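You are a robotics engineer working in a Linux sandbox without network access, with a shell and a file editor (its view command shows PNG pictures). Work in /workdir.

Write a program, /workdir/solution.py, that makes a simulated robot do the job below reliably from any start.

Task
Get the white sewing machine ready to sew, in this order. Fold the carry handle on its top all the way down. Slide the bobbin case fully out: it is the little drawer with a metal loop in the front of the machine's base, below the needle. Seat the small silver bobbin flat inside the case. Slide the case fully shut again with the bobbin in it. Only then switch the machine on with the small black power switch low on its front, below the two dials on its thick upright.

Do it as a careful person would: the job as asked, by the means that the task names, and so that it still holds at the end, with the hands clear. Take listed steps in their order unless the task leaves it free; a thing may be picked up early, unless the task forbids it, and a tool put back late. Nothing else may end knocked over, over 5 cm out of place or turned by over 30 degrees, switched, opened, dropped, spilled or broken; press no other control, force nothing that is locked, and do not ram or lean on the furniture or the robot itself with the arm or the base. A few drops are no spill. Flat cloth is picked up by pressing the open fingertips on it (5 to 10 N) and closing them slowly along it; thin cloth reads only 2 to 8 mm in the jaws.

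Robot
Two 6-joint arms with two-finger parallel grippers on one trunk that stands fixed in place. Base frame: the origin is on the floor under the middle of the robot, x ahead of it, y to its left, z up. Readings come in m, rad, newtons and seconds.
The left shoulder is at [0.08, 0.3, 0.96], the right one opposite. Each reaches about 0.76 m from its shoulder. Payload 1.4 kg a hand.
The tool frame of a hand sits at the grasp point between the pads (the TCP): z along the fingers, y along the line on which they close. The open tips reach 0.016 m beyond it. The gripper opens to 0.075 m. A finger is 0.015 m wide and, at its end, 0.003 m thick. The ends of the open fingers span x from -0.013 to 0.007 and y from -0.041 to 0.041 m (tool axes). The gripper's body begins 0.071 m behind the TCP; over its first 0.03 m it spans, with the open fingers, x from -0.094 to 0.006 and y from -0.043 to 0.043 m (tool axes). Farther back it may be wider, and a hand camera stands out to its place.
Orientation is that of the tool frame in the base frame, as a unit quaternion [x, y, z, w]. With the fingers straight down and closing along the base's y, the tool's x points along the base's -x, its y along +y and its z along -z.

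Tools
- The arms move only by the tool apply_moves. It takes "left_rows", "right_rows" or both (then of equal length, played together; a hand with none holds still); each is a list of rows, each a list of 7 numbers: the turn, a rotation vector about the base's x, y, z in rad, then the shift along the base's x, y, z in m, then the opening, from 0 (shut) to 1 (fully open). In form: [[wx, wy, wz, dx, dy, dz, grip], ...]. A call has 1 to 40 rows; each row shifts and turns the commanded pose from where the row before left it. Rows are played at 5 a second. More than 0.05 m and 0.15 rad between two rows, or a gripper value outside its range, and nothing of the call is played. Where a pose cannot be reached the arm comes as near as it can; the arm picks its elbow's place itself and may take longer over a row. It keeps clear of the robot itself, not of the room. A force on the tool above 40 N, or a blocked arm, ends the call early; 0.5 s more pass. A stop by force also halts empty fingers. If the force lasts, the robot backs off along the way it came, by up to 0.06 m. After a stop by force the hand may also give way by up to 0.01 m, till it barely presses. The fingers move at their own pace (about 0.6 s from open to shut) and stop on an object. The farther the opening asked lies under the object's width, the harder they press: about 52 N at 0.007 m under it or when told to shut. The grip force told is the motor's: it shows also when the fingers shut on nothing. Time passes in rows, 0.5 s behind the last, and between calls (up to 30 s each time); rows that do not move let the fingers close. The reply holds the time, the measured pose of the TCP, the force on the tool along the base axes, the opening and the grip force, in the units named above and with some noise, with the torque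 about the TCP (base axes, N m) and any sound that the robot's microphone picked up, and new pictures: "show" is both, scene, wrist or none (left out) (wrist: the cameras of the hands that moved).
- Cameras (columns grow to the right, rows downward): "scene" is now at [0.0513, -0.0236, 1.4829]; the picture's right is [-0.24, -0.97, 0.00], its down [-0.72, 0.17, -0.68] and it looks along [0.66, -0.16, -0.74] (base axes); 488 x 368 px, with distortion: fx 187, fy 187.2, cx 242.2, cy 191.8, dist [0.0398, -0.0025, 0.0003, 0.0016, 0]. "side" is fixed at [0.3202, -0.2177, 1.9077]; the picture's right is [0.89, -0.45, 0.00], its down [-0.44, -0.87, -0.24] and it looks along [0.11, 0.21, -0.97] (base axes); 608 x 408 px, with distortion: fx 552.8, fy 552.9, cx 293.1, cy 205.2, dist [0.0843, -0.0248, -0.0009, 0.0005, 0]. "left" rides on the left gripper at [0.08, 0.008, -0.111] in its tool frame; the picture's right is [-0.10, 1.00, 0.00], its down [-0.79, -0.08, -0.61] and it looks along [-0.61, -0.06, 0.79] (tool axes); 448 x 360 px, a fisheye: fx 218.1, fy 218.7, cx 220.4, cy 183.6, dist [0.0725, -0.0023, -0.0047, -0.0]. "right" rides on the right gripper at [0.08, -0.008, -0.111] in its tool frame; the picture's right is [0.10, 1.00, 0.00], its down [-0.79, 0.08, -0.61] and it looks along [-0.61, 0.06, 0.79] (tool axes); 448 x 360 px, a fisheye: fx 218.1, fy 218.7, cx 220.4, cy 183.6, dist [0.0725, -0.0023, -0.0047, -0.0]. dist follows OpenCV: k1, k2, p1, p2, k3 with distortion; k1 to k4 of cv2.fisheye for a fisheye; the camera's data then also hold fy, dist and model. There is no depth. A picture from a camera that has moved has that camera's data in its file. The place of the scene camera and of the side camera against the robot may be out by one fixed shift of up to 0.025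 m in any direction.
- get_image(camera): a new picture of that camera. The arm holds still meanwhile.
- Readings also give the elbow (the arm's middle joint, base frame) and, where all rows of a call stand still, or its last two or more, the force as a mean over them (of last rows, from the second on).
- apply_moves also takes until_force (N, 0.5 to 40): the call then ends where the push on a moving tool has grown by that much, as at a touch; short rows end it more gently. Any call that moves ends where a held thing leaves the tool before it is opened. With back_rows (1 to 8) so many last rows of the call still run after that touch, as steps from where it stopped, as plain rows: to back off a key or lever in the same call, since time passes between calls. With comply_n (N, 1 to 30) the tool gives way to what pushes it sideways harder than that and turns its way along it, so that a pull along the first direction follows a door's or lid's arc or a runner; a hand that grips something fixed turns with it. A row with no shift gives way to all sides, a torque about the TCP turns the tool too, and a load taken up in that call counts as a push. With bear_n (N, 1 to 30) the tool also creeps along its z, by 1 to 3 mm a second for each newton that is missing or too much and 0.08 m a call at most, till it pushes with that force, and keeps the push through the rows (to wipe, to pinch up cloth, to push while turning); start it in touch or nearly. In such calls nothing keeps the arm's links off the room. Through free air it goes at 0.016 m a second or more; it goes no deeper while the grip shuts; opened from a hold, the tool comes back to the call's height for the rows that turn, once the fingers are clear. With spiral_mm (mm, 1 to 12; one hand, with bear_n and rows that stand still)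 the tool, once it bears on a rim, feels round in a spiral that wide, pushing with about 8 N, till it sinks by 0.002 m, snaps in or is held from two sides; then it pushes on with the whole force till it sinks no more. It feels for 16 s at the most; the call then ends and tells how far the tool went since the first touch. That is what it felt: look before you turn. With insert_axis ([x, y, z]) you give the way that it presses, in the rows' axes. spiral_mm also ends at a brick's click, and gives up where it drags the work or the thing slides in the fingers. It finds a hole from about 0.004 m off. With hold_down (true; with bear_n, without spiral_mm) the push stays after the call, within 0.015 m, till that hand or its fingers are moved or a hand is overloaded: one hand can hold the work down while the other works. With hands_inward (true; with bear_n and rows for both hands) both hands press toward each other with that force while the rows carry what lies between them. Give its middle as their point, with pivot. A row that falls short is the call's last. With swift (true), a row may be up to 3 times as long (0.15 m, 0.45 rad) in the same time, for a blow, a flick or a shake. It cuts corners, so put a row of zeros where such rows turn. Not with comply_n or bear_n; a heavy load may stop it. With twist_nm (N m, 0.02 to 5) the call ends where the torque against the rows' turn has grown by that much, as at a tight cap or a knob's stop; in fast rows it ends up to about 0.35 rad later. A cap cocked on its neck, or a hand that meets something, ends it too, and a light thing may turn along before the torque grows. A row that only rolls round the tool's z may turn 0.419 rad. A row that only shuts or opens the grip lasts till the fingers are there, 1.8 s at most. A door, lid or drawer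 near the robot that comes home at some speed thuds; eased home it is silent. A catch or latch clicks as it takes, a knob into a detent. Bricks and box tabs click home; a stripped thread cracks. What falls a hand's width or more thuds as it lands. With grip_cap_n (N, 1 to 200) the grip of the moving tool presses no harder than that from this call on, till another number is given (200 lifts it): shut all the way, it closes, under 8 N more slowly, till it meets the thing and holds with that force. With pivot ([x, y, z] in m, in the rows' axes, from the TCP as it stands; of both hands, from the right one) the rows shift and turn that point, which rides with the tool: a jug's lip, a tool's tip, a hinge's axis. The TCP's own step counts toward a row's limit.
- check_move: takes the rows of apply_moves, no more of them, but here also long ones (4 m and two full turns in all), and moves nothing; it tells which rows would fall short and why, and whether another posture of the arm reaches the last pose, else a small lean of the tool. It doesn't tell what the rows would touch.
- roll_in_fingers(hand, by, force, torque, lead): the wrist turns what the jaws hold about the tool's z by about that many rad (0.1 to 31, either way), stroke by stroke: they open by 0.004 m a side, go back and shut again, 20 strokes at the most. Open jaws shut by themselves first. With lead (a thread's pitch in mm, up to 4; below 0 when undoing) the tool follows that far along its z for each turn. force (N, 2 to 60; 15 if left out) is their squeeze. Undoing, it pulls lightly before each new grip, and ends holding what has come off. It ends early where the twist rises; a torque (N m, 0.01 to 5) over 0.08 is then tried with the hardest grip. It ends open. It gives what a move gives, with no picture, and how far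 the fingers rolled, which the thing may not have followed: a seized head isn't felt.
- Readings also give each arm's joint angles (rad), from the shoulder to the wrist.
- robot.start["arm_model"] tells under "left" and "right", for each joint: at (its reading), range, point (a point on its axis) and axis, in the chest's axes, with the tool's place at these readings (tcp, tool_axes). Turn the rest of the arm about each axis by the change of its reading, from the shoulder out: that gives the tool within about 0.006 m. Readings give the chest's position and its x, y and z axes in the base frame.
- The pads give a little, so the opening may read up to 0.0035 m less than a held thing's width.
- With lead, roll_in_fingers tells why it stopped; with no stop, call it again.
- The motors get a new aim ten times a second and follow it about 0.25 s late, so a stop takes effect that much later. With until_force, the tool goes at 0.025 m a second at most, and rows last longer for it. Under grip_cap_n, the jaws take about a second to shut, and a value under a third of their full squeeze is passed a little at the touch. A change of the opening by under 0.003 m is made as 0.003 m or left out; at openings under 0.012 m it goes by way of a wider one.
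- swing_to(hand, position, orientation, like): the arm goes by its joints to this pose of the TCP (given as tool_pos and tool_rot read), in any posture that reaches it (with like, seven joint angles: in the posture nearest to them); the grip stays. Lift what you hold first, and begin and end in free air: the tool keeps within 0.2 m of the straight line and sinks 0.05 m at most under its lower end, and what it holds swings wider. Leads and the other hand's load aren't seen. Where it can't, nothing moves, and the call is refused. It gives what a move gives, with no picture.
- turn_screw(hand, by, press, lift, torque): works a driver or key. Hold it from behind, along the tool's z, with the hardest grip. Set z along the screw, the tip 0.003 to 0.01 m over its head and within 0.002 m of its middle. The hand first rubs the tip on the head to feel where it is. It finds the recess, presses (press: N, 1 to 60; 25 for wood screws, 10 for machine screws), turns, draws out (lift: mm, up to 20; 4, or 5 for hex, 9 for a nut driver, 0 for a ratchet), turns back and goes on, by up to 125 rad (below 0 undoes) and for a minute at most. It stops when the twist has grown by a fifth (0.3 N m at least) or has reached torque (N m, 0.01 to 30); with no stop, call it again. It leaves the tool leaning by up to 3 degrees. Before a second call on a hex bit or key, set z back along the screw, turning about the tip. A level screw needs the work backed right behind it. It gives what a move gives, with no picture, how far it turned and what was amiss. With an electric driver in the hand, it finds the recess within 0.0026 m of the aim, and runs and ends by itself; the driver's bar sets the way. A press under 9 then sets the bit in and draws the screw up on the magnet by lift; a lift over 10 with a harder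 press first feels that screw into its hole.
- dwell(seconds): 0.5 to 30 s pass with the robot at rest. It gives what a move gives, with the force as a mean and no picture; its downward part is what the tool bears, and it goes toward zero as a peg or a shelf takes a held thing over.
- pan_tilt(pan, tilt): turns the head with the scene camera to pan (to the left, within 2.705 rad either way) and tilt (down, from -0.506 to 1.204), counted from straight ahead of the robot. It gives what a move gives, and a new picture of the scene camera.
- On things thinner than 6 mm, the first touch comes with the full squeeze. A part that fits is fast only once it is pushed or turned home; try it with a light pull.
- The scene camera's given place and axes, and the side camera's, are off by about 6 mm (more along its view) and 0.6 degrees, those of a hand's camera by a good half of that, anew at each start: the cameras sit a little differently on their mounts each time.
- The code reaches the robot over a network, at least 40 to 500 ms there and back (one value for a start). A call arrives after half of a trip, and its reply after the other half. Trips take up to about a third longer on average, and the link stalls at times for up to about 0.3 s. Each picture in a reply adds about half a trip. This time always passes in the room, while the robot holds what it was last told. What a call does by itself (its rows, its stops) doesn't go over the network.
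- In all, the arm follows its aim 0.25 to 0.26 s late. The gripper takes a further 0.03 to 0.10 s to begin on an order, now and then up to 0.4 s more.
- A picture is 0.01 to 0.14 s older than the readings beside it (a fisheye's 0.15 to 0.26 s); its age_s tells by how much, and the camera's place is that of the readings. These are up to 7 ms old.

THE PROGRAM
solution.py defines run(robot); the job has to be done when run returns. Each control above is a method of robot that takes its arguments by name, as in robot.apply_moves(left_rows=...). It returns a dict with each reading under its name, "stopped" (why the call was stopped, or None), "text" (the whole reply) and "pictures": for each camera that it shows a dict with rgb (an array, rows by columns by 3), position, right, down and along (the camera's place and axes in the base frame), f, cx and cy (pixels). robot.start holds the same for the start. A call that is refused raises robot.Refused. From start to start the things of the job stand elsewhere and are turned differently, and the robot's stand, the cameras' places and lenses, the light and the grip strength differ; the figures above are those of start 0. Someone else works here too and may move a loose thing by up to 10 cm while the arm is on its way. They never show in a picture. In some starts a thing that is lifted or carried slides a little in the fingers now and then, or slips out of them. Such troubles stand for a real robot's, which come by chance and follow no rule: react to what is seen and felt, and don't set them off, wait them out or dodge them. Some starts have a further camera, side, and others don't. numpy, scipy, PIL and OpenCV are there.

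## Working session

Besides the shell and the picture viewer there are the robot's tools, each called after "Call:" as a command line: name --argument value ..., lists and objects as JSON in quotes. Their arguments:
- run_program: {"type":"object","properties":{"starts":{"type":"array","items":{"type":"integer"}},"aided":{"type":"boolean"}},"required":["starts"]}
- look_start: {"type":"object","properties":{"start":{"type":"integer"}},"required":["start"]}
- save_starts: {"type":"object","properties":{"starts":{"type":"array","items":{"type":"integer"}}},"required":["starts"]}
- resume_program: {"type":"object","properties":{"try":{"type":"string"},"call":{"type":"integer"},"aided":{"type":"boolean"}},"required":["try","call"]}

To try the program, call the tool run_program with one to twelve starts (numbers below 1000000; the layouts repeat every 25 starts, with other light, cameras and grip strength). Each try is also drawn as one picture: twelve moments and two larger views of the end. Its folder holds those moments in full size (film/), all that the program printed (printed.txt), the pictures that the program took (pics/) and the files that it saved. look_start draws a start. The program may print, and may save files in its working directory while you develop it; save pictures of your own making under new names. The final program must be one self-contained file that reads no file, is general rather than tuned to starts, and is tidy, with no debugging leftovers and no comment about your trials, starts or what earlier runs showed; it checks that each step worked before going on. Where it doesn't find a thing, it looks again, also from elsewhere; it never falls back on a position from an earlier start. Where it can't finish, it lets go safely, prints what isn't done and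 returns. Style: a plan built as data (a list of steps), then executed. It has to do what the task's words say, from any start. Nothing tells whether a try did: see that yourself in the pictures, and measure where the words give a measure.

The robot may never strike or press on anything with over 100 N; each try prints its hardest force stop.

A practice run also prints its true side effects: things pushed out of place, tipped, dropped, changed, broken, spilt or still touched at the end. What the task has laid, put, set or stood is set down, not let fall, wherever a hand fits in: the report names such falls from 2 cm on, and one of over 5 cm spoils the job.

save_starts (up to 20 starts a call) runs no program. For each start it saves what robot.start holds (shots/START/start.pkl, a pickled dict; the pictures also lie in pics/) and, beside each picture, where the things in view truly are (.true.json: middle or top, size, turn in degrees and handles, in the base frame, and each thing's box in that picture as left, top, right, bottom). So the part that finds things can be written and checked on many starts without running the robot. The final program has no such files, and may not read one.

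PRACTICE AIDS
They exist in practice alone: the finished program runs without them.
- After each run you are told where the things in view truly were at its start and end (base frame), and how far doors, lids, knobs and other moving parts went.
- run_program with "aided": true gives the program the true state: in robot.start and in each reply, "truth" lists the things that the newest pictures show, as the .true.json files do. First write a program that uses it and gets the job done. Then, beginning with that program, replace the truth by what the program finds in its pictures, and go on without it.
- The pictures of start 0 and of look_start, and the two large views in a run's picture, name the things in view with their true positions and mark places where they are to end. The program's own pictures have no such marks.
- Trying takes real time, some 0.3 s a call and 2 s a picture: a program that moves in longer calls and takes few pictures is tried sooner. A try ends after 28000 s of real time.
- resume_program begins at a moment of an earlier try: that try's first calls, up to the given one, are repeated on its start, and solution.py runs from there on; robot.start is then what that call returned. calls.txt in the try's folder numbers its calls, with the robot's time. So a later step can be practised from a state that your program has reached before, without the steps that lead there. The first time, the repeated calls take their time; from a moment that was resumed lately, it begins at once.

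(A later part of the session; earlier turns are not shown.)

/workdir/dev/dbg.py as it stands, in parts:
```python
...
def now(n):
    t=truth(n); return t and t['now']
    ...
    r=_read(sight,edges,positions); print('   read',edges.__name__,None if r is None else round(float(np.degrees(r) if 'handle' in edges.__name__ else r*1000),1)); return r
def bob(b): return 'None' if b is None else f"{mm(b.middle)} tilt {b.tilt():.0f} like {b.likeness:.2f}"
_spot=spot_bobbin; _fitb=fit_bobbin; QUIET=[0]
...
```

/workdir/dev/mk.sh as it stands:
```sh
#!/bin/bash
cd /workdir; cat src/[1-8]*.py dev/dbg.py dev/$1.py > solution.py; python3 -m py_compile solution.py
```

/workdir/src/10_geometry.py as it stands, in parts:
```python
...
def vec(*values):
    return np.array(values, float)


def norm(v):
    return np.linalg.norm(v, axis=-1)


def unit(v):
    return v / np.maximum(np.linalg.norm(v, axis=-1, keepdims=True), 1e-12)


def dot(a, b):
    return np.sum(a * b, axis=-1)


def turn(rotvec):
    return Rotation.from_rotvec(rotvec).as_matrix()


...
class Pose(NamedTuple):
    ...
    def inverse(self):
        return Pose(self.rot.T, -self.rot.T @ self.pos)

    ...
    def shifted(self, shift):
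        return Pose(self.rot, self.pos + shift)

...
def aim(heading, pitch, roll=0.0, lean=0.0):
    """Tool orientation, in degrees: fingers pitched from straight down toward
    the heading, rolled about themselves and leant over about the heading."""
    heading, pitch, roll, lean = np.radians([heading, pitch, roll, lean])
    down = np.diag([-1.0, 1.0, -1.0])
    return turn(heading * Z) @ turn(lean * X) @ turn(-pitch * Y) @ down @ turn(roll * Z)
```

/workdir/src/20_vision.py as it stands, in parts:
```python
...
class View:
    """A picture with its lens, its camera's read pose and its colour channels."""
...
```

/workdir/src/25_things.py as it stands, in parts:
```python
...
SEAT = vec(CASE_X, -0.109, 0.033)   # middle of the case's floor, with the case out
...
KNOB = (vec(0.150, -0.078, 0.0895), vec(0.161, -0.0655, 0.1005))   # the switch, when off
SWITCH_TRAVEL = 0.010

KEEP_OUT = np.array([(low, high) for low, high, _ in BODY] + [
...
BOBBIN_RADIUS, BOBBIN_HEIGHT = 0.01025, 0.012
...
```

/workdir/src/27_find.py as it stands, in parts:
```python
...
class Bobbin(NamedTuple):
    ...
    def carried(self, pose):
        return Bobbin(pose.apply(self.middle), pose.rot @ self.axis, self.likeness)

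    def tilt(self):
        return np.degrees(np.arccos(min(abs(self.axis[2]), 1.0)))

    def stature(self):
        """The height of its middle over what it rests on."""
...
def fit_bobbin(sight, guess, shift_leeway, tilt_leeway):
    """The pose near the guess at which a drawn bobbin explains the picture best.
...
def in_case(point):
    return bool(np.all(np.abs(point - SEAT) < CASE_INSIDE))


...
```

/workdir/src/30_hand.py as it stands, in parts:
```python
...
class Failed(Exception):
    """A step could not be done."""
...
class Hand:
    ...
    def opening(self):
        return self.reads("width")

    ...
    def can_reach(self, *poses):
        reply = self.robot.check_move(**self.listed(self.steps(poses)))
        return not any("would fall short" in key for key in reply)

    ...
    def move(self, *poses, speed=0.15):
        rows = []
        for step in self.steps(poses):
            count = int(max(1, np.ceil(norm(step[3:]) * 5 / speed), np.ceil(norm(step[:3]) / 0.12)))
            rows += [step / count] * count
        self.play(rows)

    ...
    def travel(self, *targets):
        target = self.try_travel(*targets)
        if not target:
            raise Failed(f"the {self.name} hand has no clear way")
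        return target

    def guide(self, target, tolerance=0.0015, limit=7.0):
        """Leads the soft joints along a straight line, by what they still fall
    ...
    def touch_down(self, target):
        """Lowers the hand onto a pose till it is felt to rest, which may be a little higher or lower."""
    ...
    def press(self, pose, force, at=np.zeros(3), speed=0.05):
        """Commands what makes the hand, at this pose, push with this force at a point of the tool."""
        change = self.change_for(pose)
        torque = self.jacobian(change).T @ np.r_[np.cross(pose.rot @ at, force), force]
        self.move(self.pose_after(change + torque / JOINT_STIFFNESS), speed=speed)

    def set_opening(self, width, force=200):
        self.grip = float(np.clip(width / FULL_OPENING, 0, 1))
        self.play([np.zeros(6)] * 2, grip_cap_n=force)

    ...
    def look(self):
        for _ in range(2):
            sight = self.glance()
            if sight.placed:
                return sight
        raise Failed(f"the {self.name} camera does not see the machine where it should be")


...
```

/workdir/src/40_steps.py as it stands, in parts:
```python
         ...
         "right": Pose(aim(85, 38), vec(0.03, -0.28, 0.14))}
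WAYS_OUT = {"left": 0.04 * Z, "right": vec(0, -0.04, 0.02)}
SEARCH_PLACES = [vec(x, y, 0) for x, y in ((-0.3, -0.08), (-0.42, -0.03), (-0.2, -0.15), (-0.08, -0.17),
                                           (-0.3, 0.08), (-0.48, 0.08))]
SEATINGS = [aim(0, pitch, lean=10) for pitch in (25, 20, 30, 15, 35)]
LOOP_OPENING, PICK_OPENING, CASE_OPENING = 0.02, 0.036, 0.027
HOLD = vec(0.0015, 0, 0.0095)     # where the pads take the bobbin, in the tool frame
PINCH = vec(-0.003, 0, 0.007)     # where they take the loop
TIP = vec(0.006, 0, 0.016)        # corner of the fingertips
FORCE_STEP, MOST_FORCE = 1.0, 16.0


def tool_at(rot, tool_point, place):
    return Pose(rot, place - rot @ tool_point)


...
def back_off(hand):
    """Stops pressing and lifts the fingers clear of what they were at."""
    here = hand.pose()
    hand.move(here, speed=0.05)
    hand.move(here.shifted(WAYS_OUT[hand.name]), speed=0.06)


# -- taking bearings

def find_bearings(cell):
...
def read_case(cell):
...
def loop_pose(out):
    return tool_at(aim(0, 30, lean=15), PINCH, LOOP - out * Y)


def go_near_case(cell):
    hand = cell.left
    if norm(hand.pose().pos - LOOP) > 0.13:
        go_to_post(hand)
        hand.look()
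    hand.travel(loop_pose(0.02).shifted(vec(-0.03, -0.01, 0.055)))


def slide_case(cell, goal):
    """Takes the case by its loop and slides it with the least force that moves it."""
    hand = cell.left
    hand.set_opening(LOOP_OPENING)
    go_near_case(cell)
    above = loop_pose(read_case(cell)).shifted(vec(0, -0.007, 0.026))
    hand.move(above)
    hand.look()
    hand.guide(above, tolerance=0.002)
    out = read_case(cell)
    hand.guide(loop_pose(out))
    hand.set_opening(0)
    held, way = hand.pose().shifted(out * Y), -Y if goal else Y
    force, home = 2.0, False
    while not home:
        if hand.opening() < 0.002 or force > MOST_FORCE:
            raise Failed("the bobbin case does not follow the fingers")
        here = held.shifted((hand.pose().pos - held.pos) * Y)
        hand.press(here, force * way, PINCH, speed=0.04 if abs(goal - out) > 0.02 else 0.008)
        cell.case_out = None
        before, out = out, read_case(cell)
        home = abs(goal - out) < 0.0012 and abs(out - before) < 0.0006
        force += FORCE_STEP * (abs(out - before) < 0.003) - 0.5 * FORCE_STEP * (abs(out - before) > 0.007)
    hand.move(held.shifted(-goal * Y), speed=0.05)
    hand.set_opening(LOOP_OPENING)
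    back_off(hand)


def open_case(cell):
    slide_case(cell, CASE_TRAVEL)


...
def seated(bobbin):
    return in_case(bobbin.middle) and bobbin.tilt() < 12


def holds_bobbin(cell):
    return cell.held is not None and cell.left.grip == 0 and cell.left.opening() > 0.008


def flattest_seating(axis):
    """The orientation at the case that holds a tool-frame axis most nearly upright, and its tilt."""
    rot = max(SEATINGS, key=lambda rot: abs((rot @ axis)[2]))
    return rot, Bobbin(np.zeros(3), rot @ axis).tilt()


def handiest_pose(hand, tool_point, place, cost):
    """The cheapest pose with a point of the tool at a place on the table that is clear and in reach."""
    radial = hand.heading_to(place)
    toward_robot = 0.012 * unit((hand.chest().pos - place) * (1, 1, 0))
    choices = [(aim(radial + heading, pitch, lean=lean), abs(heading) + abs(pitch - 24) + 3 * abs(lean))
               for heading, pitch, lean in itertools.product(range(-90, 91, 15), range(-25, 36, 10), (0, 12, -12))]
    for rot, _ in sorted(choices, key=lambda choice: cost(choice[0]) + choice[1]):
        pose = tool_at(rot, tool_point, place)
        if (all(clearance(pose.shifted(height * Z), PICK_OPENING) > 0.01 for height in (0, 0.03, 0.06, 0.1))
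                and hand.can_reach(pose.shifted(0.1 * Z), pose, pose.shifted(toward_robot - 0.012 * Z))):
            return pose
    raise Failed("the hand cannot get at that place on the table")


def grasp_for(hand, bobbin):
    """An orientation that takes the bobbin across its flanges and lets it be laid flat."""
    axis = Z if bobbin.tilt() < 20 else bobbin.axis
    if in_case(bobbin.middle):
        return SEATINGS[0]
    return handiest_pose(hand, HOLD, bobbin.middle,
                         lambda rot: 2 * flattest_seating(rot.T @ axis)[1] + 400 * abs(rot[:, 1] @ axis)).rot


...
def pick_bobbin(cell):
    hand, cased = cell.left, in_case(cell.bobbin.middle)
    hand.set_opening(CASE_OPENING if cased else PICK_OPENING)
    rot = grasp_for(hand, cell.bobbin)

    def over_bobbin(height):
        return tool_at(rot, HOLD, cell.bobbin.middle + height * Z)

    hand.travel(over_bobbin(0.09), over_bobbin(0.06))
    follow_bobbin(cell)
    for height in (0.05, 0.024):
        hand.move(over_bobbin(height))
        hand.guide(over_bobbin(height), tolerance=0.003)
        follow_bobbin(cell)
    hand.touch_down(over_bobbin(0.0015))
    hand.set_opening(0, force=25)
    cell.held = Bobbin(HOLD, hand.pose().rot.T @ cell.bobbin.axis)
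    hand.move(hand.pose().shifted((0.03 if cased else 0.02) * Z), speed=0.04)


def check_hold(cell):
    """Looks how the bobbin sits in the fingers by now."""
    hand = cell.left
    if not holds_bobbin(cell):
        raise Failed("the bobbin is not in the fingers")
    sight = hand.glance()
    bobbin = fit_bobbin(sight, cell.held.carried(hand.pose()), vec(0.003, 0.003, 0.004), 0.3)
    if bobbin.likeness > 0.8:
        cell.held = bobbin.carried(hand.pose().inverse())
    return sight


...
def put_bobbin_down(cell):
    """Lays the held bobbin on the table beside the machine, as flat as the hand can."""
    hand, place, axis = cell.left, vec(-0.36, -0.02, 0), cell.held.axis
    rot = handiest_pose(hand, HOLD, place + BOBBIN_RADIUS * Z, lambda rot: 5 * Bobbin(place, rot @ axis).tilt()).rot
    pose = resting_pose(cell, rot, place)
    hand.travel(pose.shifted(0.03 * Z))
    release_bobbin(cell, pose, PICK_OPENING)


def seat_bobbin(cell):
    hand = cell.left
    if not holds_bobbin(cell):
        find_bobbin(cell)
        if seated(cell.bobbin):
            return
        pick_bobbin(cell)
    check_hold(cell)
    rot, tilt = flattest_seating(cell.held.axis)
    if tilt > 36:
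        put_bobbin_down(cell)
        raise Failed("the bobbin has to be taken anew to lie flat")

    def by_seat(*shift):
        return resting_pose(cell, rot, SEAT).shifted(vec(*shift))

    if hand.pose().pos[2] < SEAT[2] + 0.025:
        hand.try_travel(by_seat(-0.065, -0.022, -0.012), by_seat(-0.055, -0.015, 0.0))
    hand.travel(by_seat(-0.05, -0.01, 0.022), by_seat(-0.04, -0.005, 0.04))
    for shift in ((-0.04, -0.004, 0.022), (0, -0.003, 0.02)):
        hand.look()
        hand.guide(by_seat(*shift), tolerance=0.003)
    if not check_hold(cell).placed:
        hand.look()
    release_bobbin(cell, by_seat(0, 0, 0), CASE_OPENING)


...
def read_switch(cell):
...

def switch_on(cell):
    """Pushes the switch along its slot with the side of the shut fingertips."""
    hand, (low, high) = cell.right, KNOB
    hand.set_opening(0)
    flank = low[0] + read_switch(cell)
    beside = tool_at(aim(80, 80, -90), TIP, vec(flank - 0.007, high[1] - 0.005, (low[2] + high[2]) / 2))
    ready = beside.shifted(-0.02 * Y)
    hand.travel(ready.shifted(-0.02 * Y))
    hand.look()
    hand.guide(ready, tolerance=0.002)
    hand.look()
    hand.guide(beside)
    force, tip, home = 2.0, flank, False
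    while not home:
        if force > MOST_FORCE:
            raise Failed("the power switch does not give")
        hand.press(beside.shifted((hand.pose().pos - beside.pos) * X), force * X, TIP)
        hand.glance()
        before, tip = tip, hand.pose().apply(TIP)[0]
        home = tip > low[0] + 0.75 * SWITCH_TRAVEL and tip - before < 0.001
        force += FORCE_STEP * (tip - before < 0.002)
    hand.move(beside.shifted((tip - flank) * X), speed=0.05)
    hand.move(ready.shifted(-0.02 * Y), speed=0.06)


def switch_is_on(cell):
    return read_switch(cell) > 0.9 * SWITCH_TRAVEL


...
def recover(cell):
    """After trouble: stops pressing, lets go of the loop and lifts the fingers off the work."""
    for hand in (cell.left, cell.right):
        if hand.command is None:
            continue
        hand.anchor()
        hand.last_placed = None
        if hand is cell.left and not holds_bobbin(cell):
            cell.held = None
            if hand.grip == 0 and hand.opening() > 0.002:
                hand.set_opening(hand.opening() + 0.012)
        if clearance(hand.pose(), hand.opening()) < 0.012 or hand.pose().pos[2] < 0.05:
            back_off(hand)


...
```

View /workdir/dev/a.png

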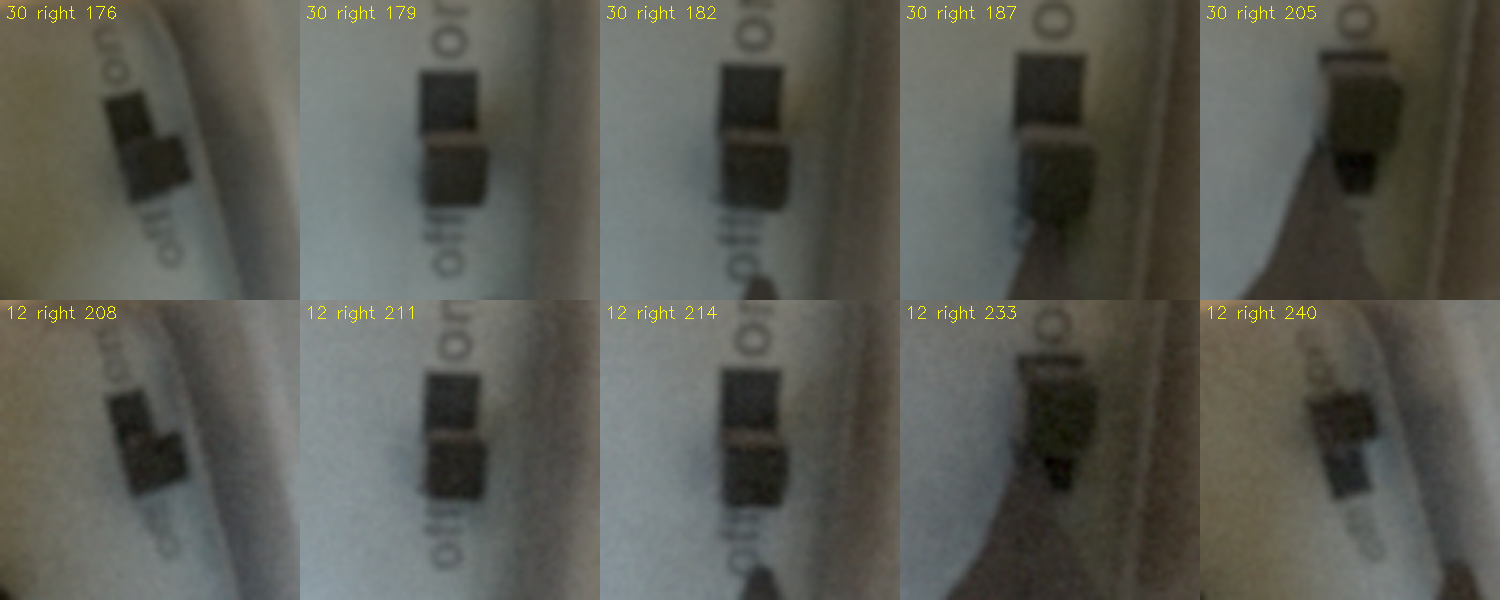

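```bash
cd /workdir && cp -r src src_v2 && python3 - <<'E'
import re
p='src/40_steps.py'; s=open(p).read()
def rep(a,b):
    global s
    assert s.count(a)==1,(a,s.count(a)); s=s.replace(a,b)
rep('''WAYS_OUT = {"left": 0.04 * Z,''','''WAYS_OUT = {"left": vec(-0.01, 0, 0.04),''')
rep('''for pitch in (25, 20, 30, 15, 35)]
LOOP_OPENING, PICK_OPENING, CASE_OPENING = 0.02, 0.036, 0.027
HOLD = vec(0.0015, 0, 0.0095)     # where the pads take the bobbin, in the tool frame
PINCH = vec(-0.003, 0, 0.007)     # where they take the loop
TIP = vec(0.006, 0, 0.016)        # corner of the fingertips
FORCE_STEP, MOST_FORCE = 1.0, 16.0
''','''for pitch in (25, 30, 20, 35, 15)]
LOOP_OPENING, KNOB_OPENING, PICK_OPENING, CASE_OPENING = 0.02, 0.024, 0.036, 0.027
HOLD = vec(-0.001, 0, 0.011)      # where the pads take the bobbin, in the tool frame
PINCH = vec(-0.003, 0, 0.007)     # where they take the loop and the switch
FORCE_STEP, MOST_FORCE = 1.0, 14.0
''')
rep('''# -- taking bearings
''','''def slide_to_stop(hand, way, measure):
    """Slides what the fingers pinch along a way to its stop, with the least force that moves it.

    measure() tells how far it still has to go."""
    to_go, moved, force = measure(), np.inf, 2.0
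    end = hand.pose().shifted(to_go * way)
    while to_go > 0.0012 or moved > 0.0006:
        if hand.opening() < 0.002:
            raise Failed("the fingers have lost their hold")
        if force > MOST_FORCE:
            raise Failed("it does not give")
        if to_go > 0.016:
            hand.press(end.shifted(dot(hand.pose().pos - end.pos, way) * way), force * way, PINCH, speed=0.04)
        else:
            hand.press(end, force * way, PINCH, speed=0.006)
        before, to_go = to_go, measure()
        moved = before - to_go
        force += FORCE_STEP * (moved < 0.003) - 0.5 * FORCE_STEP * (moved > 0.007)
    hand.move(end, speed=0.05)


# -- taking bearings
''')
a=s.index('def slide_case'); b=s.index('def open_case')
s=s[:a]+'''def slide_case(cell, goal):
    """Takes the case by its loop and slides it to one of its stops."""
    hand, way = cell.left, -Y if goal else Y

    def to_go():
        cell.case_out = None
        return abs(goal - read_case(cell))

    hand.set_opening(LOOP_OPENING)
    go_near_case(cell)
    above = loop_pose(read_case(cell)).shifted(vec(0, -0.007, 0.026))
    hand.move(above)
    hand.look()
    hand.guide(above, tolerance=0.002)
    hand.guide(loop_pose(read_case(cell)))
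    hand.set_opening(0)
    slide_to_stop(hand, way, to_go)
    hand.set_opening(LOOP_OPENING)
    back_off(hand)


'''+s[b:]
a=s.index('def flattest_seating'); b=s.index('def handiest_pose')
s=s[:a]+s[b:]
rep('''    return handiest_pose(hand, HOLD, bobbin.middle,
                         lambda rot: 2 * flattest_seating(rot.T @ axis)[1] + 400 * abs(rot[:, 1] @ axis)).rot
''','''

    def cost(rot):
        return 2 * min(tilt(seating @ rot.T @ axis) for seating in SEATINGS) + 400 * abs(rot[:, 1] @ axis)

    return handiest_pose(hand, bobbin.middle, cost).rot
'''[1:])
rep('''    axis = Z if bobbin.tilt() < 20 else bobbin.axis
    if in_case(bobbin.middle):
        return SEATINGS[0]
''','''    if in_case(bobbin.middle):
        return next(seatings_in_reach(hand, SEATINGS))
    axis = Z if tilt(bobbin.axis) < 20 else bobbin.axis
''')
rep('''def handiest_pose(hand, tool_point, place, cost):
    """The cheapest pose with a point of the tool at a place on the table that is clear and in reach."""''',
'''def seatings_in_reach(hand, choices):
    for rot in choices:
        pose = tool_at(rot, HOLD, SEAT + 0.015 * X)
        if hand.can_reach(pose.shifted(0.04 * Z), pose):
            yield rot
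    raise Failed("the hand cannot get at the bobbin case")


def handiest_pose(hand, place, cost):
    """The cheapest pose with the pads at a place on the table that is clear and in reach."""''')
rep("pose = tool_at(rot, tool_point, place)\n        if (all","pose = tool_at(rot, HOLD, place)\n        if (all")
rep("in_case(bobbin.middle) and bobbin.tilt() < 12","in_case(bobbin.middle) and tilt(bobbin.axis) < 12")
rep("hand.touch_down(over_bobbin(0.0015))","hand.touch_down(over_bobbin(0.001))")
rep('''    bobbin = fit_bobbin(sight, cell.held.carried(hand.pose()), vec(0.003, 0.003, 0.004), 0.3)
    if bobbin.likeness > 0.8:
        cell.held = bobbin.carried(hand.pose().inverse())
''','''    before, eye = cell.held.carried(hand.pose()), sight.camera.pos
    seen = fit_bobbin(sight, before, vec(0.003, 0.003, 0.004), 0.3)
    if seen.likeness > 0.8:
        middle = eye + norm(before.middle - eye) * unit(seen.middle - eye)
        cell.held = Bobbin(middle, seen.axis).carried(hand.pose().inverse())
''')
rep('''    """Looks how the bobbin sits in the fingers by now."""''','''    """Looks how the bobbin sits in the fingers by now; they hide too much of it to tell its distance."""''')
rep("handiest_pose(hand, HOLD, place + BOBBIN_RADIUS * Z, lambda rot: 5 * Bobbin(place, rot @ axis).tilt()).rot","handiest_pose(hand, place + BOBBIN_RADIUS * Z, lambda rot: 5 * tilt(rot @ axis)).rot")
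rep('''    rot, tilt = flattest_seating(cell.held.axis)
    if tilt > 36:''','''    rot = next(seatings_in_reach(hand, sorted(SEATINGS, key=lambda rot: tilt(rot @ cell.held.axis) // 5)))
    if tilt(rot @ cell.held.axis) > 36:''')
a=s.index('def switch_on'); b=s.index('def switch_is_on')
s=s[:a]+'''def switch_on(cell):
    """Takes the switch by its top and bottom and slides it along its slot."""
    hand, (low, high) = cell.right, KNOB
    hand.set_opening(KNOB_OPENING)
    slid = read_switch(cell)
    if slid > SWITCHED_ON:
        return
    grasp = tool_at(aim(80, 80, -90), PINCH, vec((low[0] + high[0]) / 2 + slid, low[1] + 0.0015, (low[2] + high[2]) / 2))
    ready, clear = grasp.shifted(-0.02 * Y), grasp.shifted(-0.04 * Y)
    hand.travel(clear)
    hand.look()
    hand.guide(ready, tolerance=0.002)
    hand.look()
    hand.guide(grasp)
    hand.set_opening(0)
    hand.look()
    end = hand.pose().pos[0] + SWITCH_TRAVEL - slid

    def to_go():
        hand.look()
        return end - hand.pose().pos[0]

    slide_to_stop(hand, X, to_go)
    hand.set_opening(KNOB_OPENING)
    hand.move(clear.shifted((SWITCH_TRAVEL - slid) * X), speed=0.06)


'''+s[b:]
rep("return read_switch(cell) > 0.9 * SWITCH_TRAVEL","return read_switch(cell) > SWITCHED_ON")
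rep('''        if hand is cell.left and not holds_bobbin(cell):
            cell.held = None
            if hand.grip == 0 and hand.opening() > 0.002:
                hand.set_opening(hand.opening() + 0.012)
''','''        if not holds_bobbin(cell):
            cell.held = None
        if hand.grip == 0 and hand.opening() > 0.002 and not (hand is cell.left and cell.held):
            hand.set_opening(hand.opening() + 0.012)
''')
rep("lets go of the loop and","lets go of the machine and")
open(p,'w').write(s)

p='src/25_things.py'; s=open(p).read()
rep("SWITCH_TRAVEL = 0.010\n","SWITCH_TRAVEL, SWITCHED_ON = 0.010, 0.0087\n")
open(p,'w').write(s)
p='src/27_find.py'; s=open(p).read()
rep('''    def tilt(self):
        return np.degrees(np.arccos(min(abs(self.axis[2]), 1.0)))

''','')
open(p,'w').write(s)
p='src/10_geometry.py'; s=open(p).read()
rep('''def turn(rotvec):''','''def tilt(axis):
    """Degrees between an axis and the upright."""
    return np.degrees(np.arccos(min(abs(axis[2]), 1.0)))


def turn(rotvec):''')
open(p,'w').write(s)
p='dev/dbg.py'; s=open(p).read()
rep("{b.tilt():.0f}","{tilt(b.axis):.0f}")
open(p,'w').write(s)
E
grep -n "tilt" src/40_steps.py src/27_find.py
```

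```text
src/40_steps.py:56:    pan, tilt = cell.robot.start["head pan, tilt"]
src/40_steps.py:57:    for turn_by, tilt_by in ((0, 0), (0.2, -0.1), (-0.3, 0.1), (0.5, 0.1)):
src/40_steps.py:58:        view = View(cell.robot.pan_tilt(pan=pan + turn_by, tilt=tilt + tilt_by)["pictures"]["scene"])
src/40_steps.py:201:    return in_case(bobbin.middle) and tilt(bobbin.axis) < 12
src/40_steps.py:234:    axis = Z if tilt(bobbin.axis) < 20 else bobbin.axis
src/40_steps.py:237:        return 2 * min(tilt(seating @ rot.T @ axis) for seating in SEATINGS) + 400 * abs(rot[:, 1] @ axis)
src/40_steps.py:302:    rot = handiest_pose(hand, place + BOBBIN_RADIUS * Z, lambda rot: 5 * tilt(rot @ axis)).rot
src/40_steps.py:316:    rot = next(seatings_in_reach(hand, sorted(SEATINGS, key=lambda rot: tilt(rot @ cell.held.axis) // 5)))
src/40_steps.py:317:    if tilt(rot @ cell.held.axis) > 36:
src/27_find.py:139:def fit_bobbin(sight, guess, shift_leeway, tilt_leeway):
src/27_find.py:149:    tilts = spokes(guess.axis, 4)[:2] * tilt_leeway
src/27_find.py:152:        return Bobbin(start.middle + change[:3] * shift_leeway, unit(guess.axis + change[3:] @ tilts))
```

```bash
cd /workdir && python3 - <<'E'
p='src/40_steps.py'; s=open(p).read()
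def rep(a,b):
    global s
    assert s.count(a)==1,(a,s.count(a)); s=s.replace(a,b)
rep("def seatings_in_reach(hand, choices):\n","def seating_in_reach(hand, choices):\n    \"\"\"The first of the orientations in which the hand gets to the open case with room to spare.\"\"\"\n")
rep("            yield rot\n","            return rot\n")
rep("next(seatings_in_reach(hand, SEATINGS))","seating_in_reach(hand, SEATINGS)")
rep("next(seatings_in_reach(hand, sorted(SEATINGS, key=lambda rot: tilt(rot @ cell.held.axis) // 5)))","seating_in_reach(hand, sorted(SEATINGS, key=lambda rot: tilt(rot @ cell.held.axis) // 5))")
rep('''    pan, tilt = cell.robot.start["head pan, tilt"]
    for turn_by, tilt_by in ((0, 0), (0.2, -0.1), (-0.3, 0.1), (0.5, 0.1)):
        view = View(cell.robot.pan_tilt(pan=pan + turn_by, tilt=tilt + tilt_by)["pictures"]["scene"])''','''    for change in ((0, 0), (0.2, -0.1), (-0.3, 0.1), (0.5, 0.1)):
        left, down = np.add(cell.robot.start["head pan, tilt"], change).tolist()
        view = View(cell.robot.pan_tilt(pan=left, tilt=down)["pictures"]["scene"])''')
open(p,'w').write(s)
E
dev/mk.sh x8
```

```text
(no output)
```

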